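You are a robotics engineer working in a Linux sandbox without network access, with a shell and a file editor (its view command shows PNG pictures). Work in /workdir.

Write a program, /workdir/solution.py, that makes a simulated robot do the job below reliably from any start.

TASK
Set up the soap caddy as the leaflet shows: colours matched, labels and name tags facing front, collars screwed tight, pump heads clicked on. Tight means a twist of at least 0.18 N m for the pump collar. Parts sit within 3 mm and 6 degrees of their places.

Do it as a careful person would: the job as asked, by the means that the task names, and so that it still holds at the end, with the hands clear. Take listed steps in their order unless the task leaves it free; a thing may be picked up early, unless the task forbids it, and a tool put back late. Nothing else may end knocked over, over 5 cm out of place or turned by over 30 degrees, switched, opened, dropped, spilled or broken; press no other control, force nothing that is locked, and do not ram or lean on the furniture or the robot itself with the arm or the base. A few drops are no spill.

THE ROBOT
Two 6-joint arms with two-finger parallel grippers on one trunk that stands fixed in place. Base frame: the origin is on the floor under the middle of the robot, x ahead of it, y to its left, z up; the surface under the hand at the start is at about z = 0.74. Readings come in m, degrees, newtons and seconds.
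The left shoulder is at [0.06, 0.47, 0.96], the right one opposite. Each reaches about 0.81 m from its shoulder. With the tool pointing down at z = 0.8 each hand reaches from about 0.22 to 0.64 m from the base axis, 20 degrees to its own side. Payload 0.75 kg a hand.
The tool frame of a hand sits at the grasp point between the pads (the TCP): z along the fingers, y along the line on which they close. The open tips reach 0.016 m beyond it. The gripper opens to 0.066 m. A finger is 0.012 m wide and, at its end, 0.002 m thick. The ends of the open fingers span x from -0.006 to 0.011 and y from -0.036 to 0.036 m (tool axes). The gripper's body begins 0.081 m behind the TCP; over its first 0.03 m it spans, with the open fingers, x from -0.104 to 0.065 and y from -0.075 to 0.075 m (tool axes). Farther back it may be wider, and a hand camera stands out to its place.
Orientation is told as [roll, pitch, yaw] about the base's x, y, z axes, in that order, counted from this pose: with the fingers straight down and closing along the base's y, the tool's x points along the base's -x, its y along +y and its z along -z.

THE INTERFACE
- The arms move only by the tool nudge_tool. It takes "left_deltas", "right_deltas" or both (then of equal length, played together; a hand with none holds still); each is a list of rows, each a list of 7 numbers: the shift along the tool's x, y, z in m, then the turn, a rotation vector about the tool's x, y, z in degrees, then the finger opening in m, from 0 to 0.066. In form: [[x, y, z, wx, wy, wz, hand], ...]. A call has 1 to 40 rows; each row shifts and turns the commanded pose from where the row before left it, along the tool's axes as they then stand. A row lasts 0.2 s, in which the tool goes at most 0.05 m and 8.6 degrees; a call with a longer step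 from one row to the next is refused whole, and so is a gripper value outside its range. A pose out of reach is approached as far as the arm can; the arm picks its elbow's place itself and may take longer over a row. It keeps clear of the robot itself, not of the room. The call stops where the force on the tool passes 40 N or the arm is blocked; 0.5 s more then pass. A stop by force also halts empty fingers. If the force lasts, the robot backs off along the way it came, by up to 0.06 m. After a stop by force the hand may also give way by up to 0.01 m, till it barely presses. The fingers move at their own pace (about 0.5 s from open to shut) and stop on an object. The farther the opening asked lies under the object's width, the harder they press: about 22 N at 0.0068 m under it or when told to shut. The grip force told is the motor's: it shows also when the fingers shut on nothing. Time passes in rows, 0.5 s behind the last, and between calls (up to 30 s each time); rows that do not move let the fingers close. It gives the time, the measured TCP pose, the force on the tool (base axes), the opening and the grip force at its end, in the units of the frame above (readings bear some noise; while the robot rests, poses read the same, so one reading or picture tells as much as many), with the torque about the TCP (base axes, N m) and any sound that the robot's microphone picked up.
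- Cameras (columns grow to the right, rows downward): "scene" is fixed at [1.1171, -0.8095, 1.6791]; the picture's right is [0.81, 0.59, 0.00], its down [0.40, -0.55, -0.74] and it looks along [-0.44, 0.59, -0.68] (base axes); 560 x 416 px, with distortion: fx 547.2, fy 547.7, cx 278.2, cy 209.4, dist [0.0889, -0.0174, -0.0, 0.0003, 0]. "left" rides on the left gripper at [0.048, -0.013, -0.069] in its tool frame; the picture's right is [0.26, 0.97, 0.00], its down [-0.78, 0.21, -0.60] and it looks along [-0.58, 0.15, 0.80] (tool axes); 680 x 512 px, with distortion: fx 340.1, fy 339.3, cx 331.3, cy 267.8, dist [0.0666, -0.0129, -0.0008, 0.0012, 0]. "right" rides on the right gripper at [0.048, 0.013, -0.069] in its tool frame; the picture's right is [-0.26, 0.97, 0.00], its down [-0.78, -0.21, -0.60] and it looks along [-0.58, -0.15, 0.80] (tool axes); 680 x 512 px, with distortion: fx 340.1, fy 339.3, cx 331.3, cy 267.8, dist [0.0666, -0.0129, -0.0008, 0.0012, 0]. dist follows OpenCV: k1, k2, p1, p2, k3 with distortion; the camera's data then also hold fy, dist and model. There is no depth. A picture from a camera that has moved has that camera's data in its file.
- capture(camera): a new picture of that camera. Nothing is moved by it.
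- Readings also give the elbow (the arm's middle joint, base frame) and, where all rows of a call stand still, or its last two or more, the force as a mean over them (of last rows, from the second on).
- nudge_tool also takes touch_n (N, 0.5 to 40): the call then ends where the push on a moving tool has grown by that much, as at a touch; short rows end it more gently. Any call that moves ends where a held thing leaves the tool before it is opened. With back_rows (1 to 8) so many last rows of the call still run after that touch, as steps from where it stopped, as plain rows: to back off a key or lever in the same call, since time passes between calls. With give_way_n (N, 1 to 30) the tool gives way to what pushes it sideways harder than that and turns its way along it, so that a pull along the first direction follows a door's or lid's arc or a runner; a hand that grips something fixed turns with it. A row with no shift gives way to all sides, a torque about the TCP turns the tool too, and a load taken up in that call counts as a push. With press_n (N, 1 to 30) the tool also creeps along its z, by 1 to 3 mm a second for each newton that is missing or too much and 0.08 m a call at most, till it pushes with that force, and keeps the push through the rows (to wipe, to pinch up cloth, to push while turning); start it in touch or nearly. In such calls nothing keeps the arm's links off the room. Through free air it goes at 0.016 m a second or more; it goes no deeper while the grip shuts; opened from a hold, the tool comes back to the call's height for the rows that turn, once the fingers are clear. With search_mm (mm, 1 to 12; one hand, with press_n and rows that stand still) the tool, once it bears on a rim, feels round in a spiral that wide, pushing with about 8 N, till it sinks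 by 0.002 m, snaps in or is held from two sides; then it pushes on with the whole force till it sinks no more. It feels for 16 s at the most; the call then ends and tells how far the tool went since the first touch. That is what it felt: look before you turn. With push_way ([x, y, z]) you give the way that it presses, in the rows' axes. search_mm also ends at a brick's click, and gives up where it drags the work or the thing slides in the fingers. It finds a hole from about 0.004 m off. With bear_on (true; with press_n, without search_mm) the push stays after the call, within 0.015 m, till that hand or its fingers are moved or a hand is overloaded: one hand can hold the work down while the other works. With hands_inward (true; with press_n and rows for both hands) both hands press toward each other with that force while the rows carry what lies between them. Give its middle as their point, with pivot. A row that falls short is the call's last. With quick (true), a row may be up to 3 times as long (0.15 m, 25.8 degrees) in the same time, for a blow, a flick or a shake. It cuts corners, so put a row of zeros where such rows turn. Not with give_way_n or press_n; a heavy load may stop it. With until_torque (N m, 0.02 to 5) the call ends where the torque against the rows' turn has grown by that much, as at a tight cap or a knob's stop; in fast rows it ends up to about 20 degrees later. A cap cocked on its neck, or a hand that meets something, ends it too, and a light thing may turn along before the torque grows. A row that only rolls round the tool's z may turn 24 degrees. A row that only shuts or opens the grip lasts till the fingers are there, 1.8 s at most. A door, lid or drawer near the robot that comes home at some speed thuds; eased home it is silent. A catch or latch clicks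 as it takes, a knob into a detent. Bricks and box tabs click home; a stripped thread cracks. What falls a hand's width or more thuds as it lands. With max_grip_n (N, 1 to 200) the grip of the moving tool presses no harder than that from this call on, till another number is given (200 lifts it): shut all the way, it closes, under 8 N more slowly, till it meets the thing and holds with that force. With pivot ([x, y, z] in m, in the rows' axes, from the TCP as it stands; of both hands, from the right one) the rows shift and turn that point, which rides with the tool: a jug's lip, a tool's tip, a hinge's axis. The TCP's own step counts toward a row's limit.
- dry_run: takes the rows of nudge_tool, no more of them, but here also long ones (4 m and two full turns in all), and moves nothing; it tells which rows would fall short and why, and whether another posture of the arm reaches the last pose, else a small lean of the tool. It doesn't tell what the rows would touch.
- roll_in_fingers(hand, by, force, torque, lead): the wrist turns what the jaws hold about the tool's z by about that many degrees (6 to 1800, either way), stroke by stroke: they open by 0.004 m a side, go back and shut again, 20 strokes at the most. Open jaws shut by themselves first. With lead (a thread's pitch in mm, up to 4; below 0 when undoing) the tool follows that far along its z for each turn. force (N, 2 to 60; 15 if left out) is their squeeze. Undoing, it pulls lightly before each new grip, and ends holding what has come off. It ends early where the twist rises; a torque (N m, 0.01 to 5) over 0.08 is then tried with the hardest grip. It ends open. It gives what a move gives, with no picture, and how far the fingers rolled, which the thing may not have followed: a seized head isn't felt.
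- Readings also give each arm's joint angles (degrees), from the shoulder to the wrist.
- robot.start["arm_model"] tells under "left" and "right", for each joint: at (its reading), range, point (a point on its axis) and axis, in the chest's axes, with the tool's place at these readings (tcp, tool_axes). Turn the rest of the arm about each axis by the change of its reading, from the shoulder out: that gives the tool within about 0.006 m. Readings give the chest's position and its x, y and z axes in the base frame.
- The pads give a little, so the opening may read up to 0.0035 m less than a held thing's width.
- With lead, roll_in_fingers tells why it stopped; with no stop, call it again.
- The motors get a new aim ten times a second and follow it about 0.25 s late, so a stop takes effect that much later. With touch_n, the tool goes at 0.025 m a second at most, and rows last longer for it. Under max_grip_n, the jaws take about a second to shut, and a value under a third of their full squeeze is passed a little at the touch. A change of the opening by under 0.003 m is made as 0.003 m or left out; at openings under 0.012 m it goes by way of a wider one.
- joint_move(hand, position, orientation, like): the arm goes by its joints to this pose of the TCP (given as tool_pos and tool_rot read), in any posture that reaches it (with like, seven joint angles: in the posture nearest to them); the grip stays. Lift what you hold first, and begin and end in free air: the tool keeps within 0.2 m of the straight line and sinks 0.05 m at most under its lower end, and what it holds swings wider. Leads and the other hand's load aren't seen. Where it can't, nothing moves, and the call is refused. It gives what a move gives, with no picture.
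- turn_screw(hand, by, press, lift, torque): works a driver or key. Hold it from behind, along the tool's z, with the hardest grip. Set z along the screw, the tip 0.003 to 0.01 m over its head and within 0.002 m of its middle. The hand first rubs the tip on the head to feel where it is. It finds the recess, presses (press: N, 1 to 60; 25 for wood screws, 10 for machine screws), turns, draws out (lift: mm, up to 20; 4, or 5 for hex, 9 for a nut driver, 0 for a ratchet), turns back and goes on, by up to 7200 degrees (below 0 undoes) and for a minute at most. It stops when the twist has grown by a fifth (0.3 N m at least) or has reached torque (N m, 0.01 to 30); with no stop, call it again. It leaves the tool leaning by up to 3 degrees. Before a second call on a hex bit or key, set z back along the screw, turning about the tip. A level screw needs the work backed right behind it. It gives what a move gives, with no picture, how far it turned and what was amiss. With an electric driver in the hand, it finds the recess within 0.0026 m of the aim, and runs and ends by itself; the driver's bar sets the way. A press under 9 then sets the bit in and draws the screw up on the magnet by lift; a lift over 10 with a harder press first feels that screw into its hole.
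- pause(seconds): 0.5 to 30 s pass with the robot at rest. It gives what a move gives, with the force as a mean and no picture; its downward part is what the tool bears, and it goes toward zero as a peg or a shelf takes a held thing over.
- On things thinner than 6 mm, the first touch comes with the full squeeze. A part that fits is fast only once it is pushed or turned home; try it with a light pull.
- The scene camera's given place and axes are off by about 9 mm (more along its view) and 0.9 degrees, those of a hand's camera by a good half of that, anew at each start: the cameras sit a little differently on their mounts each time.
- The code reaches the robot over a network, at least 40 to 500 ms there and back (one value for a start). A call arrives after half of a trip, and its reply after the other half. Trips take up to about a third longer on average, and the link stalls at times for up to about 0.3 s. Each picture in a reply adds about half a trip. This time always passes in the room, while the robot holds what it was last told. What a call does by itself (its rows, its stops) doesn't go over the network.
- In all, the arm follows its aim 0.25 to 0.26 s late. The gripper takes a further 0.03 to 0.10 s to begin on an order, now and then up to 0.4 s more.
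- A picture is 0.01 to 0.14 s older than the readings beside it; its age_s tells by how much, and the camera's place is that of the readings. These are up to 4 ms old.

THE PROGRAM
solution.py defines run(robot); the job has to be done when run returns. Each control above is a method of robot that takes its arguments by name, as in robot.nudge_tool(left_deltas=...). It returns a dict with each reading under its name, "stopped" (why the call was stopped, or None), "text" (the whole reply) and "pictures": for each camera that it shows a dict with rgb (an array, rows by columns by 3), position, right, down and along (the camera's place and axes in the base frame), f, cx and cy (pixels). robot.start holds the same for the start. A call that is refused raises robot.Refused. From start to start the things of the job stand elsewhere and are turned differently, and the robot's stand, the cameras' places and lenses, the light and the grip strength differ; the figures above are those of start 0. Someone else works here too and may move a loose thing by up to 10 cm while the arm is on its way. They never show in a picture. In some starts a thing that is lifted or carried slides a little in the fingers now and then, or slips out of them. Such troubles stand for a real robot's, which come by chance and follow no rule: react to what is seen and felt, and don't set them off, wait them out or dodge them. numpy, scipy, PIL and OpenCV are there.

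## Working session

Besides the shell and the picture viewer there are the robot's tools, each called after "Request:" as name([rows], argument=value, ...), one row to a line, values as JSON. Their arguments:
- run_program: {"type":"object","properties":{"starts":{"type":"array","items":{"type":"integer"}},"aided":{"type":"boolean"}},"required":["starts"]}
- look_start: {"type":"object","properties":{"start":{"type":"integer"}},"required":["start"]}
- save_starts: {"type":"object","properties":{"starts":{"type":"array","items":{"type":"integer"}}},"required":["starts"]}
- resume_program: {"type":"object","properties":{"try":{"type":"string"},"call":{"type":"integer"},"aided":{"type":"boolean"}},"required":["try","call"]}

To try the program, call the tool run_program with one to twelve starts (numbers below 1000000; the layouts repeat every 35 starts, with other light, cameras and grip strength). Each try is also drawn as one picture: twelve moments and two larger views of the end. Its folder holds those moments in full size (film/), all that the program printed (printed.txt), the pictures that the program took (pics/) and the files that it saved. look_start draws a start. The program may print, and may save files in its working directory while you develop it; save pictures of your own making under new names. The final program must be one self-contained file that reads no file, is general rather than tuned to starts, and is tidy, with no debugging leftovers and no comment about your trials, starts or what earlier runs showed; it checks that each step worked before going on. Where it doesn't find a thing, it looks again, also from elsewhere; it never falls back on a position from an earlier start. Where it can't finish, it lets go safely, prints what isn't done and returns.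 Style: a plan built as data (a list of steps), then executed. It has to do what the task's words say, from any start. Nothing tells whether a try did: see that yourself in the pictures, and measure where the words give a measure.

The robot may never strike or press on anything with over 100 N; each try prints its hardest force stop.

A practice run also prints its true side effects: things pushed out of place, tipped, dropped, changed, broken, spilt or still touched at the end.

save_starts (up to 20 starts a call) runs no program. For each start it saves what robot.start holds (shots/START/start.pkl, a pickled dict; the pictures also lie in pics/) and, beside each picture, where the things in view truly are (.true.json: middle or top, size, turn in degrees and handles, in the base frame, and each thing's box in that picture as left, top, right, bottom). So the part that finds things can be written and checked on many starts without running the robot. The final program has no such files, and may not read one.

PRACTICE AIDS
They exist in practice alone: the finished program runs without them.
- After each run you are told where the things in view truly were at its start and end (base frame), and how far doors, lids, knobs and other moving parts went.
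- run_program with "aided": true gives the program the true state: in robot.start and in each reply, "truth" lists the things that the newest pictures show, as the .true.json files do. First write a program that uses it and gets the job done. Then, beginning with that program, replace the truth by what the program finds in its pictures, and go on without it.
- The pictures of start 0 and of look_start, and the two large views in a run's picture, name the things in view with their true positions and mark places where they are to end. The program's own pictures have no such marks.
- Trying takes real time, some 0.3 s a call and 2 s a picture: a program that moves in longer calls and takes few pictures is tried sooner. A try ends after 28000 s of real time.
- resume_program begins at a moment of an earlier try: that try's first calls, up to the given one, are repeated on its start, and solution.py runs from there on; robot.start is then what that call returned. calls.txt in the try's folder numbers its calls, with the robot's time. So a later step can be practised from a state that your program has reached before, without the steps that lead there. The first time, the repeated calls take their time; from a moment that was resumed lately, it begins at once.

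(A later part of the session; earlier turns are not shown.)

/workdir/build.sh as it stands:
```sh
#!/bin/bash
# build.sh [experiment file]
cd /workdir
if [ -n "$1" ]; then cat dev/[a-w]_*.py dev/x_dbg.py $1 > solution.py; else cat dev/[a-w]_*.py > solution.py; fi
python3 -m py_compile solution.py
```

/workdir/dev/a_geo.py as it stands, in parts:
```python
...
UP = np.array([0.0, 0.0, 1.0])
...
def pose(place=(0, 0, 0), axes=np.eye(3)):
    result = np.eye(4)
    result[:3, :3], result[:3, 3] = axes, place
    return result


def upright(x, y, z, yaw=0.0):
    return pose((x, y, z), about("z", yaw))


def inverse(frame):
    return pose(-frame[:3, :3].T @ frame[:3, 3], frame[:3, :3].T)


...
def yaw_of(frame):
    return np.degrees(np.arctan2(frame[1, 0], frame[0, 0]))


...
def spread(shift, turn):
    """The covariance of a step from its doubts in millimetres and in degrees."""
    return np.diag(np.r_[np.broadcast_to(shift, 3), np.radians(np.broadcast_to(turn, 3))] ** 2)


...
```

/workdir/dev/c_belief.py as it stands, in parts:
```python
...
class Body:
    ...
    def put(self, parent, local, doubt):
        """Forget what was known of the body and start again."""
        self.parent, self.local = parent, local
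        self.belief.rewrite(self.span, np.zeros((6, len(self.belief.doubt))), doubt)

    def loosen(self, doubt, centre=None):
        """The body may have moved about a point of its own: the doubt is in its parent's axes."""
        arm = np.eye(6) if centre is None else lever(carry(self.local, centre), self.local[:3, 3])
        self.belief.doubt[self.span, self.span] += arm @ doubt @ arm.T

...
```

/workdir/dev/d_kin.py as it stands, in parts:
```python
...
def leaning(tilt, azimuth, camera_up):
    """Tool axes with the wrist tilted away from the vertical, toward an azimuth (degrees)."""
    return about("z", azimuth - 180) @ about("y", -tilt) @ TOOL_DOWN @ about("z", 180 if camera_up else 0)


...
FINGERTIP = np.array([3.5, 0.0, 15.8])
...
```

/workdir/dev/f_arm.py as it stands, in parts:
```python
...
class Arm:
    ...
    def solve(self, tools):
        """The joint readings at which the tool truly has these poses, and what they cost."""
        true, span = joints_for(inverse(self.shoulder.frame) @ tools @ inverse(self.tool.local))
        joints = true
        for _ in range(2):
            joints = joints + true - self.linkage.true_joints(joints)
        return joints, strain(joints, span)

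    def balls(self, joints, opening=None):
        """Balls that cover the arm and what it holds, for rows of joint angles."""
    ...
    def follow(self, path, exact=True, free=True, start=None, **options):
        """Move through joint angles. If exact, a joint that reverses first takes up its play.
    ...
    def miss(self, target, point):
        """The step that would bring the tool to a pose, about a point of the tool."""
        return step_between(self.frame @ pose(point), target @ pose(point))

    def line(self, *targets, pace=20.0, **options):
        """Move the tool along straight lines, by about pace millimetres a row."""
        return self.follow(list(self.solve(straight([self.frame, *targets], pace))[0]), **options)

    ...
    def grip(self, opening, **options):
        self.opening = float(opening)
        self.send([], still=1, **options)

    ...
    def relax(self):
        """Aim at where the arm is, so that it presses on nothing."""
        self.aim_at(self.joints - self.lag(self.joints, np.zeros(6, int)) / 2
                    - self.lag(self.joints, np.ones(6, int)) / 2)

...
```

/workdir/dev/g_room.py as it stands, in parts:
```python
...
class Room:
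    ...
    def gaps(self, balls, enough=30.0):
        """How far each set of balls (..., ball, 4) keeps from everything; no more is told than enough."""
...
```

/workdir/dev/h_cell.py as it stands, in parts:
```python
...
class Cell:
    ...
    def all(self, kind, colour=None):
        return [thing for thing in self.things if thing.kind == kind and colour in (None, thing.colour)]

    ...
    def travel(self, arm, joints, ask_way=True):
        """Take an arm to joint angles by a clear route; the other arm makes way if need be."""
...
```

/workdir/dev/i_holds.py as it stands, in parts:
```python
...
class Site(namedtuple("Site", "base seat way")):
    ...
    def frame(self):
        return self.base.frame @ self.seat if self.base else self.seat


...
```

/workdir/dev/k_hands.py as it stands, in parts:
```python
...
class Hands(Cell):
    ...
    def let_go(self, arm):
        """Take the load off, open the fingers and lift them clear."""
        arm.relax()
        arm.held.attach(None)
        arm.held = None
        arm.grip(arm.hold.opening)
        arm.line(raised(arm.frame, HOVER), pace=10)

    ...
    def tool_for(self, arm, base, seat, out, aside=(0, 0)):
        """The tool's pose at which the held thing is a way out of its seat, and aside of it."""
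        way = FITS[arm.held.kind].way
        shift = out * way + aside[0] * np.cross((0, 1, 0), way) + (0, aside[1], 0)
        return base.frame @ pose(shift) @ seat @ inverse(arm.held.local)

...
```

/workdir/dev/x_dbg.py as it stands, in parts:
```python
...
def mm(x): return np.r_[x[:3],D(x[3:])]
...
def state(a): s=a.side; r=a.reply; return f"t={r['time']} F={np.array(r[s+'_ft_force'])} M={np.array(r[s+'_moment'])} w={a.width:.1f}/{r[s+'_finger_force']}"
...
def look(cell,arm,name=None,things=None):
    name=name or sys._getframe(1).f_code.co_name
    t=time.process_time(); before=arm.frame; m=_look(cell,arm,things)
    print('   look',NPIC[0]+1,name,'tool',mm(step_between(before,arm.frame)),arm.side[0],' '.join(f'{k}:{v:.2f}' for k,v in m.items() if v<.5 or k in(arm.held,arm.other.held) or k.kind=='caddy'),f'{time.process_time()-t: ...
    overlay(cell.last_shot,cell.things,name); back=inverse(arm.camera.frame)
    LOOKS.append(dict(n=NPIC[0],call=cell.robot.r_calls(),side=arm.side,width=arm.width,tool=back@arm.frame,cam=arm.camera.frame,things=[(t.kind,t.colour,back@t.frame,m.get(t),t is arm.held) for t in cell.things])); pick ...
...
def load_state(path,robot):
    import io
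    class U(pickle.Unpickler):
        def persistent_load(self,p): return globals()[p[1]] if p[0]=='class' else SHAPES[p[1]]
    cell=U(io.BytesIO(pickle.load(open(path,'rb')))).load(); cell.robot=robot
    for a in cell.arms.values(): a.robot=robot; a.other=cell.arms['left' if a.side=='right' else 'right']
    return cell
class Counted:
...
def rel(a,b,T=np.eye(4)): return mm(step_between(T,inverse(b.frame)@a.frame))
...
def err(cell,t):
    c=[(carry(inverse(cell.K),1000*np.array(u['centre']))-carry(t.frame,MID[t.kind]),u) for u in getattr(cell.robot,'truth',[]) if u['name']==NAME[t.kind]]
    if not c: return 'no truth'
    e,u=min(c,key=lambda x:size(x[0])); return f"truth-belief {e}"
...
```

```bash
cd /workdir; cat dev/k_hands.py dev/m_job.py
```

```text
# ---------------------------------------------------------------------- taking things and putting them

def sliding(shift, turn):
    """The doubt, in the tool's axes, of a thing that may have slid between the pads."""
    return spread((shift, 0.1 * shift, shift), (0.25 * turn, turn, 0.4 * turn))


Fit = namedtuple("Fit", "base seat way entry lift push sight corner lean")
FITS = {
    "tag": Fit("caddy", (SLOT_X, 0, 20), UP, 14, 28, 3, 10, (2, 22), (3, 8)),
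    "bottle": Fit("caddy", (POCKET_X, 0, 8), UP, 26, 40, 3, 25, (23, 23), (7, 7)),
    "pump": Fit("bottle", (0, 0, 7.5), UP, 111.5, 125, 2, 45, None, None),
    "collar": Fit("bottle", (0, 0, 107), UP, 44, 25, 2, 0, None, None),
    "clip": Fit("bottle", (0, 0, 123.5), np.array([1.0, 0, 0]), 18, 25, 10, 6, None, None),
    "head": Fit("bottle", (0, 0, 136), UP, 14.5, 25, 20, 0, None, None),
}
CADDY_GYRATION = 68.0
LEAN_IN = [(-3, -4, 4, 1), (-3, -4, -2.5, 1), (3.5, -4, -4, 1), (2.5, 3.5, -4.5, 1), (1.5, 2.5, -11, 0.2)]


class Hands(Cell):
    """What the arms do with any kind of thing."""

    def sighted(self, arm, thing):
        if self.look(arm).get(thing, 0) < 0.5:
            raise Trouble(f"the {thing} is not where it was")

    def locate(self, thing, arm):
        """Look at a thing from one side after another, ever less sure of its place, till it is made out."""
        middle, sights = carry(thing.frame, thing.shape.middle), []
        for attempt, arm in enumerate((arm, arm, arm.other, arm)):
            joints = self.viewpoint(arm, middle, 130 + thing.shape.radius, 65, sights[-1:], spare=thing.shape.radius)
            if joints is not None:
                arm.opening = OPEN
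                self.travel(arm, joints)
                if self.look(arm).get(thing, 0) > 0.65:
                    return
                sights.append(middle - arm.camera.frame[:3, 3])
                thing.loosen(flat(6 * (attempt + 1), 4 * (attempt + 1)))
        raise Trouble(f"the {thing} cannot be made out")

    def take(self, thing, leg):
        """Grip a thing and lift it out of where it stands."""
        arm, hold = leg.arm, leg.hold
        arm.opening = hold.opening
        self.travel(arm, arm.solve(raised(thing.frame @ hold.tool, HOVER))[0])
        self.sighted(arm, thing)
        arm.line(raised(thing.frame @ hold.tool, 12))
        self.sighted(arm, thing)
        for _ in range(3):
            arm.line(thing.frame @ hold.tool, pace=6)
            if size(arm.miss(thing.frame @ hold.tool, FINGERTIP)[:3]) < 1.2:
                break
        self.look(arm)
        thing.attach(arm.tool)
        arm.grip(0)
        arm.held, arm.hold = thing, hold
        if abs(arm.width + 1 - hold.width) > 2.5:
            raise Trouble(f"the fingers did not get a proper hold of the {thing}")
        self.centre_in_fingers(arm)
        start = arm.frame
        arm.line(raised(start, 12), pace=6, free=False)
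        arm.line(raised(start, FITS[thing.kind].lift), pace=15, free=False)
        self.see_held(arm)

    def centre_in_fingers(self, arm):
        """Shut fingers have the thing midway between them, and square to their pads."""
        thing, point = arm.held, carry(arm.held.local, arm.hold.point)
        aslant = np.degrees(thing.local[1, 2])
        thing.loosen(spread((0.5, 0.5 + abs(point[1]), 0.5), (1 + abs(aslant), 1, 3)), arm.hold.point)
        rows = thing.rows_against(arm.tool, carry(thing.frame, arm.hold.point))
        self.belief.measure(np.array([rows[1], np.cross(thing.local[:3, 2], (0, 1, 0)) @ rows[3:]]),
                            -np.array([point[1], thing.local[1, 2]]), np.diag([0.2, 0.01]) ** 2)

    def see_held(self, arm):
        """Measure anew how a thing sits in the fingers, where it may have slid."""
        thing, shot = arm.held, self.shot(arm)
        self.fit(shot, [other for other in self.things if other is not thing])
        kept, fits = self.belief.keep(), []
        for shift, turn, penalty in ((0.5, 0.7, 0.0), (4, 5, 0.04), (8, 15, 0.08)):
            self.belief.restore(kept)
            thing.loosen(sliding(shift, turn), arm.hold.point)
            fits.append((self.fit_together(shot, [thing], 0.0)[thing] - penalty, self.belief.keep()))
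        match, best = max(fits, key=lambda fit: fit[0])
        self.belief.restore(best)
        dbg_shot(self, arm, shot, 'held', [round(f[0], 2) for f in fits], inhand(arm))
        if match < 0.3:
            raise Trouble(f"the {thing} cannot be made out in the fingers")

    def let_go(self, arm):
        """Take the load off, open the fingers and lift them clear."""
        arm.relax()
        arm.held.attach(None)
        arm.held = None
        arm.grip(arm.hold.opening)
        arm.line(raised(arm.frame, HOVER), pace=10)

    def watch(self, worker, point, later):
        """Bring the other arm's camera to look at a point from across the worker's own line of sight."""
        sight = point - (worker.shoulder.frame @ chain(later[0])[6] @ worker.camera.local)[:3, 3]
        joints = self.viewpoint(worker.other, point, 160, 25, [sight, sight * (1, 1, 0)], later, spare=45)
        path = None if joints is None else route(worker.other, self.room(worker.other), joints)
        if path:
            worker.other.opening = OPEN
            worker.other.follow(path, exact=False)
        return bool(path)

    def rehearse(self, arm, target, point, way):
        """Make the stroke to a pose till it ends there. Returns its run-up."""
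        run_up = arm.run_up(target, point, way)
        for attempt in range(4):
            arm.stroke(target, run_up, 0.6 if attempt else 1.0)
            if attempt and size(np.cross(arm.miss(target, point)[:3], way)) < 0.5:
                break
        return run_up

    def tool_for(self, arm, base, seat, out, aside=(0, 0)):
        """The tool's pose at which the held thing is a way out of its seat, and aside of it."""
        way = FITS[arm.held.kind].way
        shift = out * way + aside[0] * np.cross((0, 1, 0), way) + (0, aside[1], 0)
        return base.frame @ pose(shift) @ seat @ inverse(arm.held.local)

    def way_out(self, thing, base, seat):
        """How far a thing is from its seat, along the way by which it goes in."""
        return ((inverse(base.frame) @ thing.frame)[:3, 3] - seat[:3, 3]) @ FITS[thing.kind].way

    def line_up(self, arm, base, seat):
        """Bring the held thing just before its seat, and measure how the two stand to each other."""
        fit = FITS[arm.held.kind]
        joints = arm.solve(np.array([self.tool_for(arm, base, seat, out) for out in (fit.entry + 8, 0)]))[0]
        hover = arm.solve(raised(self.tool_for(arm, base, seat, fit.entry + 8), 20))[0]
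        self.travel(arm, hover)
        self.see_held(arm)
        watched = self.watch(arm, carry(base.frame @ seat, fit.entry * fit.way + fit.sight * UP), joints)
        arm.line(self.tool_for(arm, base, seat, fit.entry + 8), pace=8)
        self.look(arm)
        print('      own', rel(arm.held, base, seat), inhand(arm), err(self, arm.held))
        if watched:
            arm.held.loosen(sliding(1.5, 1.5) + spread(0.3, 0.7), arm.hold.point)
            self.look(arm.other)
            print('      obs', rel(arm.held, base, seat), inhand(arm), err(self, arm.held))

    def lean_in(self, arm, base, seat, attempt):
        """Dip one corner of the held thing into its opening, slide it against the walls and straighten it."""
        thing, fit = arm.held, FITS[arm.held.kind]
        options = []
        for signs in itertools.product((-1, 1), repeat=2):
            corner, tools = np.r_[np.multiply(signs, fit.corner), 0], []
            for x, y, out, lean in LEAN_IN:
                axes = spin(np.radians(lean * np.array([-signs[1] * fit.lean[1], signs[0] * fit.lean[0], 0])))
                place = corner + np.r_[np.multiply(signs, (x, y)), fit.entry + out]
                tools.append(base.frame @ seat @ pose(place, axes) @ pose(-corner) @ inverse(thing.local))
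            joints, costs = arm.solve(np.array(tools))
            gap = self.room(arm, without=[base]).gaps(arm.balls(joints), enough=8.0).min()
            options.append((costs.max() - 0.5 * gap, tools))
        options.sort(key=lambda option: option[0])
        options = [tools for cost, tools in options if cost <= options[0][0] + 1.5]
        first, *others = options[attempt % len(options)]
        arm.line(first, pace=6)
        arm.glide(*others)
        print('      lean', rel(thing, base, seat))

    def insert(self, arm, base, seat):
        """Put the held thing into its seat, and see that it is there."""
        thing, fit = arm.held, FITS[arm.held.kind]
        way = base.frame[:3, :3] @ fit.way
        for attempt in range(4):
            self.line_up(arm, base, seat)
            if fit.corner:
                self.lean_in(arm, base, seat, attempt)
            if not fit.corner or self.way_out(thing, base, seat) < fit.entry - 5:
                arm.line(self.tool_for(arm, base, seat, 0), pace=6, free=False)
                arm.press(self.tool_for(arm, base, seat, 0), -fit.push * way, thing.local[:3, 3])
                self.see_held(arm)
                print('      home', rel(thing, base, seat), state(arm))
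                if self.way_out(thing, base, seat) < 4:
                    return
            arm.line(pose((fit.entry + 10 - self.way_out(thing, base, seat)) * way) @ arm.frame, pace=6, free=False)
        raise Trouble(f"the {thing} does not go into its place")

    def set_down(self, arm, site):
        """Stand the held thing on an open surface."""
        thing = arm.held
        self.travel(arm, arm.solve(raised(site.frame, 25) @ inverse(thing.local))[0])
        self.see_held(arm)
        arm.line(raised(site.frame, 6) @ inverse(thing.local), pace=6)
        arm.glide(raised(site.frame, -2.5) @ inverse(thing.local))
        place = upright(*thing.frame[:2, 3], site.frame[2, 3], yaw_of(thing.frame))
        self.let_go(arm)
        thing.put(None, place, flat(1.5, 2))
        self.sighted(arm, thing)

    def pulls(self, caddy, target):
        """Ways to pull the caddy toward a pose with shut fingers in a pocket, the best first. Each is a hold,
        the way to the pocket's wall, the pull, and the step that it gives, all in the caddy's axes."""
        wanted = step_between(np.eye(4), inverse(caddy.frame) @ target)[[0, 1, 5]] * [1, 1, CADDY_GYRATION]
        blades = np.vstack([np.linspace(*solid, 60).reshape(-1, 3) for solid in fingers(0, [BLADE]).solids])
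        options = []
        for hold in HOLDS["caddy"]:
            pocket = np.array([POCKET_X, PITCH * round(hold.point[1] / PITCH)])
            inside = carry(hold.tool, blades)
            inside = inside[inside[:, 2] < CADDY_TOP, :2] - pocket
            if np.abs(inside).max() > POCKET_HALF - 2.5 or tilt_of(hold.tool) < 131:
                continue
            x, y = hold.point[:2]
            for _ in range(3):
                effect = np.linalg.pinv([[1, 0, -y / CADDY_GYRATION], [0, 1, x / CADDY_GYRATION]])
                pull = np.linalg.lstsq(effect, wanted, rcond=None)[0]
                ways = np.sign(pull) * (np.abs(unit(pull)) > 0.4)
                x, y = np.where(ways, pocket + POCKET_HALF * ways, hold.point[:2])
            slack = ways * (POCKET_HALF - (inside * ways).max(0))
            options.append((size(wanted - effect @ pull) + 4 * hold.cost, hold, np.r_[slack, 0], np.r_[pull, 0],
                            effect @ pull / [1, 1, CADDY_GYRATION]))
        return sorted(options, key=lambda option: option[0])

    def drag(self, caddy, target):
        """Give the caddy one pull toward a pose."""
        room, best = self.room(without=[caddy]), (np.inf,)
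        for left_over, hold, slack, pull, step in self.pulls(caddy, target):
            if left_over > best[0]:
                break
            site = Site(caddy, np.eye(4), slack + pull)
            leg = best_legs([(arm, [hold], 0) for arm in self.arms.values()], room, [site])[0]
            if left_over + 3 * leg.cost < best[0]:
                best = (left_over + 3 * leg.cost, leg.arm, hold, slack, pull, step)
        if not np.isfinite(best[0]):
            raise Trouble("the caddy is out of reach")
        _, arm, hold, slack, pull, (x, y, turn) = best
        arm.opening = 0.0
        self.travel(arm, arm.solve(raised(caddy.frame @ hold.tool, HOVER))[0])
        self.sighted(arm, caddy)
        arm.line(caddy.frame @ hold.tool, pace=10)
        arm.line(caddy.frame @ pose(slack) @ hold.tool, pace=6, free=False)
        arm.shove(caddy.frame @ pose(slack + pull) @ hold.tool, FINGERTIP)
        arm.relax()
        back = pose(-0.6 * caddy.frame[:3, :3] @ slack) @ arm.frame
        arm.line(back, raised(back, HOVER), pace=10)
        caddy.local = caddy.local @ upright(x, y, 0, np.degrees(turn))
        print('   drag', arm.side, hold.point, slack, pull, 'predicted', mm(step_between(target, caddy.frame)))
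        caddy.loosen(flat(4 + 0.1 * size(pull), 2 + 0.06 * size(pull)))
        self.locate(caddy, arm)


# ---------------------------------------------------------------------- the job

ROUND_PARTS = ("pump", "collar")


class Job(Hands):
    """Where each part belongs, and getting it there."""

    @property
    def caddy(self):
        return self.all("caddy")[0]

    def places(self, kind, colour):
        """The sites at which a part of a kind is in its place at the station of a colour."""
        fit = FITS[kind]
        base, y = (self.caddy, PITCH * (COLOURS.index(colour) - 1)) if fit.base == "caddy" else (self.all("bottle", colour)[0], 0)
        return [Site(base, pose((0, y, 0)) @ upright(*fit.seat, yaw), (fit.entry + 12) * fit.way)
                for yaw in (range(0, 360, 30) if kind in ROUND_PARTS else [0])]

    def occupant(self, kind, colour):
        place = self.places(kind, colour)[0].frame[:3, 3]
        return next((thing for thing in self.all(kind) if not thing.lost and size(thing.frame[:3, 3] - place) < 12), None)

    def rests(self, thing, room):
        """Where a thing can be put down on its way: in the empty places of its kind, or on free ground."""
        sites = [site for colour in COLOURS if thing.kind in ("tag", "bottle", "pump")
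                 and not self.occupant(thing.kind, colour) for site in self.places(thing.kind, colour)]
        if thing.kind not in ("tag", "pump"):
            sites += free_spots(room, self.all("tray"), thing.kind, self.stand.frame[1, 3])
        return sites

    def first_leg(self, thing, goals):
        room = self.room(without=[thing])
        source = Site(None, thing.frame, FITS[thing.kind].lift * UP)
        return plan_carry(self.arms.values(), room, HOLDS[thing.kind], source, goals, lambda: self.rests(thing, room))

    def deposit(self, arm, site):
        """Leave the held thing at a site."""
        thing = arm.held
        if site.base is None:
            return self.set_down(arm, site)
        self.insert(arm, site.base, site.seat)
        self.let_go(arm)
        self.caddy.loosen(flat(0.3, 0.2))
        thing.put(site.base, site.seat, flat(0.3, 0.5) if thing.kind != "pump" else spread((1, 1, 0.2), (0.7, 0.7, 0)))
        self.sighted(arm, thing)
        print('   seated', rel(thing, site.base, site.seat), err(self, thing), self.robot.calls)

    def fetch(self, thing, goals):
        """Take a thing, by way of rests if need be, in a hold that reaches one of the goals. Returns the leg."""
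        for _ in range(3):
            leg = self.first_leg(thing, goals)
            if leg.arm is None:
                break
            print('==', thing, desc(leg, thing), leg.site.frame[:3, 3])
            self.take(thing, leg)
            if any(leg.site is goal for goal in goals):
                return leg
            self.deposit(leg.arm, leg.site)
        raise Trouble(f"the {thing} cannot be brought to its place")

    def shift_caddy(self, target):
        for _ in range(5):
            miss = step_between(self.caddy.frame, target)
            print('   caddy miss', mm(miss))
            if size(miss[:2]) + 100 * abs(miss[5]) < 9:
                return
            self.drag(self.caddy, target)
```

```bash
cd /workdir; cat dev/x_dbg.py; cat exp/e23.py; ls exp tmp runs; cat tmp/ov.py
```

```text
import pickle, time, os, sys
np.set_printoptions(precision=2,suppress=True,linewidth=220)
D=np.degrees
def mm(x): return np.r_[x[:3],D(x[3:])]
NPIC=[0]; LOOKS=[]
def overlay(shot,things,name,k=1):
    im=shot.view.rgb.copy()
    for t in things:
        if getattr(t,'lost',False) or not shot.may_show(t): continue
        for p in shot.outline(t,spacing=5.).pixels: cv2.circle(im,tuple((p*8).astype(int)),5,(255,0,0) if getattr(t,'colour',0)!='orange' else (0,0,255),-1,cv2.LINE_AA,3)
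    NPIC[0]+=1; cv2.putText(im,f'{NPIC[0]} {name}',(5,20),0,.6,(255,255,0),2)
    cv2.imwrite(f'o{NPIC[0]:03d}.jpg',im[...,::-1],[1,92])
_note=Arm.note; LOG=[]
_aim_at=Arm.aim_at
def aim_at(self,aim): self._abs=aim.copy(); _aim_at(self,aim)
Arm.aim_at=aim_at
def save_log(): pickle.dump(LOG,open('log.pkl','wb'))
def note(self,reply):
    _note(self,reply); LOG.append((self.side,self.joints,np.array(reply[self.side+'_ft_force']),np.array(reply[self.side+'_moment']),getattr(self,'_abs',None),self.ways.copy(),str(self.held),reply['time'])); self._abs=None
    extra=[l for l in reply['text'].split('\n') if not l.startswith(('left_','right_','time','chest','right joints','left joints','stops so far'))]
    if extra: print('      !',reply['time'],extra)
Arm.note=note
def state(a): s=a.side; r=a.reply; return f"t={r['time']} F={np.array(r[s+'_ft_force'])} M={np.array(r[s+'_moment'])} w={a.width:.1f}/{r[s+'_finger_force']}"
def kit_of(truth):
    b=np.mean([t['centre'] for t in truth if t['name']=='square pump bottle'],0)*1000; p=np.mean([t['centre'] for t in truth if t['name']=='dip tube pump'],0)*1000
    d=p-b; yaw=np.arctan2(d[1],d[0])-np.arctan2(580,-22); R=spin([0,0,yaw]); o=b+R@[40,290,0]; o[2]=740
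    return pose(o,R)
def truth_cell(robot):
    K=kit_of(robot.start['truth']); cell=Job(robot,inverse(K)); cell.K=K
    cell.add('caddy',upright(30,0,0),flat(8,2),tone=WARM)
    for y in(-290,290): cell.add('tray',upright(50,y,0),flat(.3,.05),tone=WARM)
    cell.add('rack',upright(-62,290,0),flat(.3,.1)); cell.add('leaflet',upright(0,0,0),flat(2,.5))
    for i,(k,yw,hy) in enumerate(zip((-1,0,1),(4,8,-6),(15,-10,0))):
        for kind,x,cols,a in(('bottle',-40,('purple','teal','orange'),yw),('tag',55,('orange','purple','teal'),0),('clip',130.3,('teal','orange','purple'),0)):
            cell.add(kind,upright(x,-290+k*85,4,a),flat(.5,1),cols[i])
        cell.add('holder',upright(55,-290+k*85,4),flat(0,0))
        cell.add('pump',upright(-62,290+k*72,8),spread((1.5,1.5,.2),(1,1,0)))
        cell.add('collar',upright(35,290+k*85,4),flat(.5,0))
        cell.add('head',upright(115,290+k*85,4,hy),flat(.5,2),tone=-BRIGHT)
    return cell
_look=Cell.look
def look(cell,arm,name=None,things=None):
    name=name or sys._getframe(1).f_code.co_name
    t=time.process_time(); before=arm.frame; m=_look(cell,arm,things)
    print('   look',NPIC[0]+1,name,'tool',mm(step_between(before,arm.frame)),arm.side[0],' '.join(f'{k}:{v:.2f}' for k,v in m.items() if v<.5 or k in(arm.held,arm.other.held) or k.kind=='caddy'),f'{time.process_time()-t:.1f}s')
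    overlay(cell.last_shot,cell.things,name); back=inverse(arm.camera.frame)
    LOOKS.append(dict(n=NPIC[0],call=cell.robot.r_calls(),side=arm.side,width=arm.width,tool=back@arm.frame,cam=arm.camera.frame,things=[(t.kind,t.colour,back@t.frame,m.get(t),t is arm.held) for t in cell.things])); pickle.dump(LOOKS[-1],open('looks.pkl','ab')); return m
Cell.look=lambda cell,arm,things=None: look(cell,arm,sys._getframe(1).f_code.co_name,things)
def save_state(cell,name):
    r=cell.robot; cell.robot=None; cell.last_shot=None
    for a in cell.arms.values(): a.robot=None; a.reply={k:v for k,v in a.reply.items() if k!='pictures'}
    import copy
    pickle.dump(dump(cell),open(name+'.pkl','wb')); cell.robot=r
    for a in cell.arms.values(): a.robot=r
    print('SAVED',name,'call',r.calls)
def dump(cell):
    import io
    class P(pickle.Pickler):
        def persistent_id(self,o):
            if isinstance(o,type) and globals().get(o.__name__) is o and o.__module__==Cell.__module__: return ('class',o.__name__)
            if isinstance(o,Shape):
                for k,v in SHAPES.items():
                    if v is o: return ('shape',k)
    f=io.BytesIO(); P(f).dump(cell); return f.getvalue()
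def load_state(path,robot):
    import io
    class U(pickle.Unpickler):
        def persistent_load(self,p): return globals()[p[1]] if p[0]=='class' else SHAPES[p[1]]
    cell=U(io.BytesIO(pickle.load(open(path,'rb')))).load(); cell.robot=robot
    for a in cell.arms.values(): a.robot=robot; a.other=cell.arms['left' if a.side=='right' else 'right']
    return cell
class Counted:
    def __init__(s,r): s.r=r; s.calls=0; s.start=r.start; s.Refused=r.Refused
    def r_calls(s): return s.calls
    def __getattr__(s,n):
        f=getattr(s.r,n)
        def g(**k):
            s.calls+=1; r=f(**k)
            if r.get('truth') and 'pictures' in r and r['pictures']: s.truth=r['truth']
            return r
        return g
def sweep(cell,arm,T): cell.travel(arm,arm.solve(T)[0])
def rel(a,b,T=np.eye(4)): return mm(step_between(T,inverse(b.frame)@a.frame))
def see(cell,a,P,d,rise,az=None,name='see',**k):
    q=cell.viewpoint(a,np.array(P,float),d,rise,[] if az is None else [about('z',az)[:,1]],**k); cell.travel(a,q); return look(cell,a,name)
def calib(cell):
    for a,g in((cell.arms['right'],-1),(cell.arms['left'],1)):
        a.relax()
        see(cell,a,(50,g*290,10),330,70,spare=140); see(cell,a,(60,g*260,10),260,55,90,spare=140); see(cell,a,(30,g*40,30),260,55); see(cell,a,(20,g*290,30),260,60,0,spare=140)

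def desc(leg,t):
    z=-(t.frame@leg.hold.tool)[:3,2]; return f"{leg.arm.side} lean {D(np.arccos(min(z[2],1))):.0f} az {D(np.arctan2(z[1],z[0]))%360:.0f} {'up' if leg.hold.tool[2,0]>0 else 'down'} w{leg.hold.width} cost {leg.cost:.2f}"
def inhand(a): return rel(a.held,a.tool,inverse(a.hold.tool))
NAME=dict(tag='name tag',bottle='square pump bottle',pump='dip tube pump',collar='pump collar',head='press-on pump head',clip='lock clip')
MID=dict(tag=(0,0,18),bottle=(0,0,59.5),pump=(0,0,71.5),collar=(0,0,8),head=(13.3,0,10.5),clip=(6.7,0,6))
def err(cell,t):
    c=[(carry(inverse(cell.K),1000*np.array(u['centre']))-carry(t.frame,MID[t.kind]),u) for u in getattr(cell.robot,'truth',[]) if u['name']==NAME[t.kind]]
    if not c: return 'no truth'
    e,u=min(c,key=lambda x:size(x[0])); return f"truth-belief {e}"
def dbg_shot(cell,arm,shot,name,*a):
    overlay(shot,cell.things,name); print('   look',NPIC[0],name,*a)
def put_in(cell,t,c):
    leg=cell.fetch(t,cell.places(t.kind,c)); cell.deposit(leg.arm,leg.site)
def run(robot):
    robot=Counted(robot); cell=truth_cell(robot); calib(cell); R=cell.arms['right']; L=cell.arms['left']; caddy=cell.all('caddy')[0]
    cell.shift_caddy(upright(-25,0,0)); save_state(cell,'s0')
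    for kind in ('tag','bottle'):
        for c in COLOURS[::-1]: put_in(cell,cell.all(kind,c)[0],c)
        save_state(cell,'s'+kind)
    for c,t in zip(COLOURS,cell.all('pump')): put_in(cell,t,c)
    save_state(cell,'spump')
    t=cell.all('collar')[0]; leg=cell.fetch(t,cell.places('collar','orange')); A=leg.arm; b,seat,_=leg.site
    cell.line_up(A,b,seat); save_state(cell,'scollar')
    for out in (25,18,14,11,8,5,2):
        A.line(cell.tool_for(A,b,seat,out),pace=4,free=out>20); cell.look(A.other); print(out,rel(t,b,seat),err(cell,t),state(A))
exp:
e10.py
e11.py
e12.py
e13.py
e14.py
e15.py
e16.py
e17.py
e18.py
e19.py
e20.py
e21.py
e22.py
e23.py
e5.py
e6.py
e7.py
e8.py
e9.py

runs:
002_start1
004_start0
005_start7
006_start7
007_start7
008_start7
009_start7
010_start7
011_start7
012_start7
013_start7
014_start7
015_start7
016_start7
017_start7
018_start7
019_start7
020_start7
021_start7
022_start7
023_start7
024_start7
025_start7
026_start7
027_start7
028_start7
029_start7
030_start7
031_start7
032_start7
033_start7
034_start7
999_off

tmp:
F.json
G.json
G2.json
a.png
ae.py
b.png
c.py
cams7.pkl
diag.py
f1.txt
f2.txt
feas.py
fing.py
fing2.py
fing3.py
fing4.py
fit7.pkl
fl.pkl
geo.py
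geo2.py
lib.py
m0.png
m18.png
m26.png
m9.png
map.py
mont.py
ov.py
pb.py
pg.py
q1.py
q2.py
s1.py
s2.py
sf.py
t1.py
t2.py
t3.py
t4.py
t5.py
t6.py
t7.py
t8.py
tr.py
v.py
v2.py
v3.py
import sys,glob,cv2,numpy as np
# ov.py run i j k ... [-z scale] [-c x,y,size]
a=sys.argv[1:]; run=glob.glob('/workdir/runs/%03d_*'%int(a[0]))[0]; z=.75; crop=None; ids=[]; cols=None
i=1
while i<len(a):
    if a[i]=='-z': z=float(a[i+1]); i+=2
    elif a[i]=='-n': cols=int(a[i+1]); i+=2
    elif a[i]=='-c': crop=list(map(int,a[i+1].split(','))); i+=2
    elif ':' in a[i]: p=list(map(int,a[i].split(':'))); ids+=list(range(p[0],p[1]+1,*p[2:])); i+=1
    else: ids.append(int(a[i])); i+=1
ims=[]
for k in ids:
    im=cv2.imread(f'{run}/o{k:03d}.jpg')
    if im is None: continue
    if crop:
        x,y,s=crop; im=im[max(y-s//2,0):y+s//2,max(x-s//2,0):x+s//2].copy()
    im=cv2.resize(im,None,fx=z,fy=z,interpolation=cv2.INTER_CUBIC if z>1 else cv2.INTER_AREA)
    if crop: cv2.putText(im,str(k),(5,18),0,.6,(0,255,255),2)
    ims.append(im)
h=max(i.shape[0] for i in ims); w=max(i.shape[1] for i in ims); cols=cols or max(1,min(len(ims),1600//w)); rows=-(-len(ims)//cols)
M=np.zeros((rows*h,cols*w,3),np.uint8)
for k,i in enumerate(ims): M[k//cols*h:k//cols*h+i.shape[0],k%cols*w:k%cols*w+i.shape[1]]=i
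cv2.imwrite('/workdir/tmp/a.png',M)
```

```bash
cd /workdir; tail -60 runs/034_start7/printed.txt | cut -c1-260; python3 tmp/ov.py 34 96 99 100 107; ls runs/034_start7 | head -20; ls start0/pics
```

```text
   look 73 line_up tool [-0.31 -0.46 -0.8  -0.03  0.17 -0.1 ] r caddy:0.80 pump:0.39 pump:0.47 0.5s
      obs [ -1.36   0.75 119.05  -0.26   0.09  -0.05] [ 0.29 -0.88 -2.46 -0.34  0.31 -0.83] truth-belief [ 2.77 -2.1  -2.35]
   look 74 held [0.83, 0.61, 0.79] [ 0.85  0.19 -2.9  -0.64  0.7  -0.37]
      home [ 0.53  0.03  0.45  0.24 -0.24 -0.04] t=427.5 F=[-4.1  5.5  8.3] M=[0.02 0.02 0.01] w=11.6/26.6
   look 75 sighted tool [-0.07 -0.13  0.03 -0.12 -0.04  0.  ] l  0.1s
   seated [-0.08 -0.09  0.04 -0.2  -0.23 -0.  ] truth-belief [0.71 0.32 0.25] 240
== pump left lean 30 az 74 up w13.2 cost 0.62 [-41.94  -4.53  15.1 ]
   look 76 sighted tool [-0.07  0.03  0.04 -0.01  0.07  0.04] l  0.2s
   look 77 sighted tool [-0.34 -0.13 -0.25 -0.03  0.1  -0.02] l  0.2s
   look 78 take tool [ 0.04 -0.04  0.1  -0.01  0.01  0.  ] l  0.1s
   look 79 held [1.0, 0.94, 0.92] [ 0.95 -0.58 -0.58  0.17 -0.12  0.38]
   look 80 held [1.0, 0.96, 0.92] [ 1.16 -0.93 -0.82  0.21 -0.04  0.62]
   look 81 line_up tool [-0.05  0.07  0.    0.02  0.03  0.01] l caddy:0.74 pump:1.00 0.2s
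      own [ -1.69  -1.84 120.39  -0.2    0.2   -0.41] [ 1.21 -1.09 -0.91  0.2  -0.03  0.75] truth-belief [ 0.92  0.1  -0.01]
   look 82 line_up tool [-0.28 -0.4   0.06 -0.05  0.15  0.04] r caddy:0.82 teal bottle:0.36 pump:0.65 0.6s
      obs [ -0.65  -8.22 121.4   -2.12   0.24  -1.06] [ 7.34 -0.19  1.39 -0.59  1.78  1.15] truth-belief [ 0.06  4.26 -0.95]
   look 83 held [1.0, 0.96, 0.92] [ 3.08 -0.24 -0.38 -0.49  0.91  1.11]
      home [-1.19 -0.24  0.89 -0.02  0.04  0.21] t=468.0 F=[ 1.5 -2.7  7.8] M=[-0.24 -0.17  0.06] w=11.5/28.0
   look 84 sighted tool [-0.24 -0.06 -0.26 -0.02  0.04 -0.02] l caddy:0.75 0.2s
   seated [-0.45 -0.03  0.12 -0.03 -0.24  0.  ] truth-belief [ 0.37 -0.28  0.25] 263
== pump left lean 18 az 285 up w13.2 cost 0.31 [-40.87  66.76  15.16]
   look 85 sighted tool [-0.   -0.4  -0.08 -0.07  0.02  0.12] l caddy:0.78 0.2s
   look 86 sighted tool [-0.12 -0.02  0.09 -0.07  0.09  0.03] l caddy:0.45 0.2s
   look 87 take tool [ 0.14  0.07 -0.06 -0.03  0.01 -0.02] l  0.2s
   look 88 held [0.95, 0.89, 0.87] [-0.82  0.04  0.11 -0.16 -0.45  0.5 ]
   look 89 held [0.95, 0.93, 0.87] [-1.15 -0.74 -0.21  0.09 -0.72  0.85]
   look 90 line_up tool [ 0.09 -0.08 -0.04 -0.01 -0.05  0.01] l caddy:0.82 pump:0.96 0.3s
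      own [  0.85  -0.03 119.5    0.2   -0.25   0.08] [-1.06 -1.07 -0.21  0.23 -0.68  0.88] truth-belief [ 0.64 -0.52  0.79]
   look 91 line_up tool [-0.16 -0.2  -0.46 -0.    0.    0.03] r caddy:0.84 pump:0.68 0.4s
      obs [ -0.33  -2.01 119.86  -0.6    0.32   0.26] [ 0.58  0.59 -0.08 -0.42 -0.11  0.49] truth-belief [1.08 0.56 0.31]
   look 92 held [0.96, 0.92, 0.88] [-0.85 -0.58 -0.55 -0.02 -0.62  0.78]
      home [-0.03  0.87  0.6   0.36 -0.28 -0.23] t=519.4 F=[-2.2  2.3  6.2] M=[-0.1  -0.04 -0.01] w=11.5/26.9
   look 93 sighted tool [ 0.14 -0.1   0.05 -0.02 -0.03 -0.01] l caddy:0.85 0.3s
   seated [-0.08 -0.07  0.12  0.16  0.15 -0.  ] truth-belief [0.73 0.37 0.11] 289
SAVED spump call 289
== collar left lean 24 az 45 up w31.0 cost 0.33 [-42.1   -4.73 114.8 ]
   look 94 sighted tool [ 0.19 -0.11 -0.26  0.03 -0.04 -0.05] l  0.1s
   look 95 sighted tool [ 0.19  0.11 -0.01  0.07 -0.01  0.1 ] l  0.1s
   look 96 take tool [-0.15  0.2  -0.01  0.06  0.06  0.01] l  0.1s
   look 97 held [0.8, 0.76, 0.72] [-0.01 -0.04 -0.64  0.15 -0.64 -0.62]
   look 98 held [0.82, 0.77, 0.73] [-0.11 -0.1  -0.88  0.34 -1.08 -0.69]
   look 99 line_up tool [-0.42  0.29 -1.33  0.13  0.12 -0.  ] l caddy:0.76 collar:0.88 0.3s
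      own [-1.58 -0.57 50.56  0.45  0.25 -0.4 ] [-0.15 -0.15 -1.02  0.5  -1.45 -0.48] truth-belief [ 0.09  0.58 -0.39]
   look 100 line_up tool [ 0.05 -0.08  0.   -0.03  0.07 -0.07] r caddy:0.75 collar:0.92 0.3s
      obs [-1.61 -0.94 49.21 -0.42 -0.07 -0.37] [-0.31 -0.06  0.33  0.58 -0.58 -0.46] truth-belief [0.12 0.96 0.97]
SAVED scollar call 306
   look 101 run tool [-0.12 -0.1  -0.07 -0.01  0.02  0.03] r caddy:0.76 collar:0.88 0.3s
25 [ 1.42  0.21 25.52 -0.65 -0.37  0.19] truth-belief [0.13 0.82 0.64] t=559.6 F=[-2.4  3.1  1.4] M=[-0.03 -0.05  0.03] w=30.7/27.1
   look 102 run tool [ 0.02 -0.03 -0.03  0.01  0.   -0.01] r caddy:0.75 collar:0.87 0.3s
18 [ 0.39  0.36 17.59  0.05 -0.06 -0.  ] truth-belief [0.11 0.74 0.57] t=561.9 F=[-4.4  4.7 -0.5] M=[-0.08 -0.03  0.03] w=30.7/26.8
   look 103 run tool [-0.08 -0.1  -0.04  0.    0.02  0.03] r caddy:0.75 collar:0.85 0.3s
14 [ 0.39 -0.5  15.39 -0.14 -0.17  0.05] truth-belief [0.12 1.58 0.77] t=564.0 F=[-0.1 -1.1  1.7] M=[ 0.1   0.02 -0.08] w=30.7/26.9
   look 104 run tool [ 0.03 -0.06 -0.    0.02 -0.    0.  ] r caddy:0.75 collar:0.96 0.3s
11 [-0.06 -0.73 11.38 -0.3  -0.31 -0.13] truth-belief [0.56 1.76 0.76] t=566.3 F=[ 0.4 -1.8  1.7] M=[ 0.1   0.04 -0.03] w=30.7/27.0
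   look 105 run tool [-0.   -0.11 -0.13  0.    0.03 -0.02] r caddy:0.75 collar:0.95 pump:0.42 0.5s
8 [ 0.08 -0.11  9.38 -0.05 -0.14 -0.33] truth-belief [ 0.35  2.16 -0.24] t=568.4 F=[-4.6  5.1  0.1] M=[-0.1  -0.16  0.07] w=30.7/26.9
   look 106 run tool [-0.08 -0.1  -0.07  0.01  0.02  0.02] r caddy:0.76 collar:0.90 0.3s
5 [-0.32 -3.29  8.69 -0.72 -0.44 -0.  ] truth-belief [0.83 3.22 0.45] t=570.9 F=[ 1.3 -2.9  6.5] M=[0.02 0.09 0.02] w=30.5/26.8
   look 107 run tool [-0.05 -0.05 -0.02  0.01  0.01  0.01] r caddy:0.76 collar:0.90 0.3s
2 [-0.1  -3.84  8.49 -1.07 -0.62  0.22] truth-belief [0.62 2.71 0.64] t=573.2 F=[ 2.5 -3.2  8.6] M=[0.   0.09 0.01] w=30.4/26.8
calls.txt
film
film.png
looks.pkl
o001.jpg
o002.jpg
o003.jpg
o004.jpg
o005.jpg
o006.jpg
o007.jpg
o008.jpg
o009.jpg
o010.jpg
o011.jpg
o012.jpg
o013.jpg
o014.jpg
o015.jpg
o016.jpg
000_left.json
000_left.png
000_right.json
000_right.png
000_scene.json
000_scene.png
```

View /workdir/tmp/a.png

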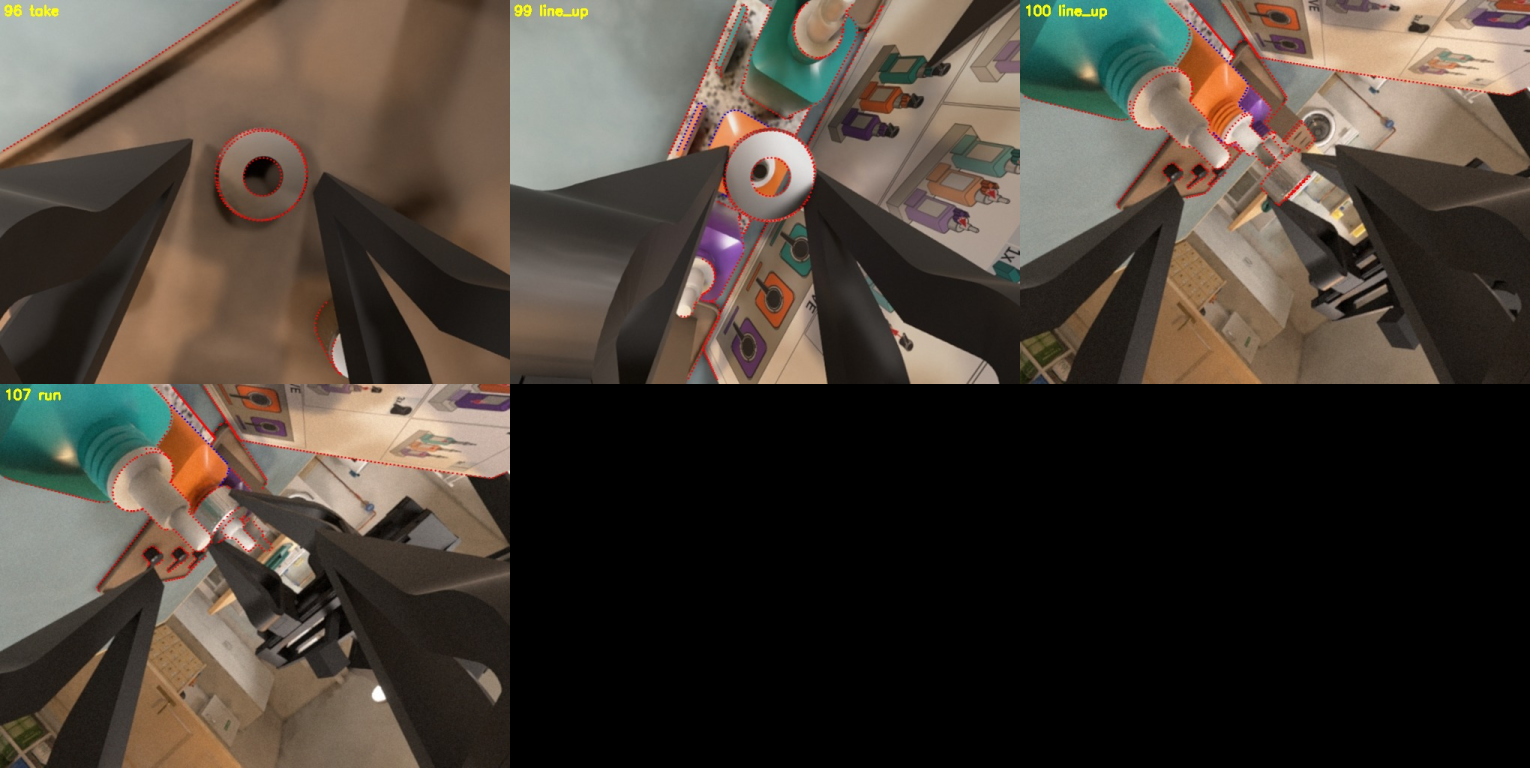

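```bash
cd /workdir; cat > exp/e24.py <<'E'
def arcs(cell,collar,frame,most=150):
    room=cell.room(without=[collar]); out=[]
    az=np.arange(715,-5,-5)
    for arm in cell.arms.values():
        for lean,up in itertools.product(range(0,55,6),(False,True)):
            tools=np.array([pose(np.array((0,0,9.5))-ax@(FINGERTIP-4*UP),ax) for ax in (leaning(lean,a,up) for a in az[:72])])
            j,c=arm.solve(pose(frame[:3,3])@tools); ok=np.isfinite(c)
            if not ok.any(): continue
            c[ok]+=np.where(room.gaps(arm.balls(j[ok],42),enough=3.)>0,0,np.inf)
            c=np.r_[c,c]; j=np.r_[j,j]; tools=np.r_[tools,tools]
            best=None
            for s in range(72):
                e=s
                while np.isfinite(c[e]) and e-s<most//5 and np.isfinite(c[e+1]) and np.abs(j[e+1]-j[e]).max()<.3: e+=1
                if e>s:
                    k=(e-s)*5/ (1+0.5*c[s:e+1].mean()+(lean/60)**2)
                    if best is None or k>best[0]: best=(k,arm,lean,up,az[s]%360,(e-s)*5,c[s:e+1].max(),tools[s:e+1])
            if best: out.append(best)
    out.sort(key=lambda o:-o[0]); return out
def run(robot):
    robot=Counted(robot); robot.calls=306; cell=load_state('/workdir/runs/034_start7/scollar.pkl',robot); R=cell.arms['right']; L=cell.arms['left']
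    A=L; t=A.held; b=cell.all('bottle','orange')[0]; seat=upright(0,0,107,yaw_of(inverse(b.frame)@t.frame))
    for out in (25,14,8):
        A.line(cell.tool_for(A,b,seat,out),pace=4,free=out>20)
    cell.look(R); print(rel(t,b,seat),state(A))
    cell.let_go(A); t.put(b,upright(0,0,115.5),spread((.5,.5,1),(1,1,0))); cell.look(R); print(rel(t,b),err(cell,t))
    o=arcs(cell,t,t.frame)
    for x in o[:10]: print(round(x[0]),x[1].side,x[2:7])
    x=[x for x in o if x[1] is A][0]; tools=x[7]; A.opening=42.
    P=lambda dz=0: pose(t.frame[:3,3]+dz*UP)
    cell.travel(A,A.solve(P(35)@tools[0])[0]); cell.look(A)
    for k in range(9):
        A.line(P()@tools[0],pace=8); 
        if k==0: A.line(P()@tools[0],pace=8)
        print('   miss',mm(A.miss(P()@tools[0],FINGERTIP)))
        A.grip(0); print(k,'gripped',state(A))
        path=A.solve(np.array([P(-2-2*i/len(tools))@T for i,T in enumerate(tools)]))[0]
        y0=yaw_of(A.frame); ok=A.follow(list(path),free=False,until_torque=.15)
        print(k,'turned',ok,(y0-yaw_of(A.frame))%360,state(A),mm(A.miss(P()@tools[-1],FINGERTIP))[:3])
        if not ok: A.relax()
        A.grip(42)
        j=A.solve(P()@tools)[0]; i=np.abs(j-A.joints).sum(1).argmin()
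        A.follow(list(j[i::-1][::-1][::2][::-1]),exact=False)
        t.loosen(spread((.3,.3,1),(.3,.3,0))); cell.look(R); print(k,'collar',rel(t,b)[:3],err(cell,t),[u['centre'] for u in robot.truth if 'collar' in u['name']][:3])
E
./build.sh exp/e24.py
```

```text
(no output)
```

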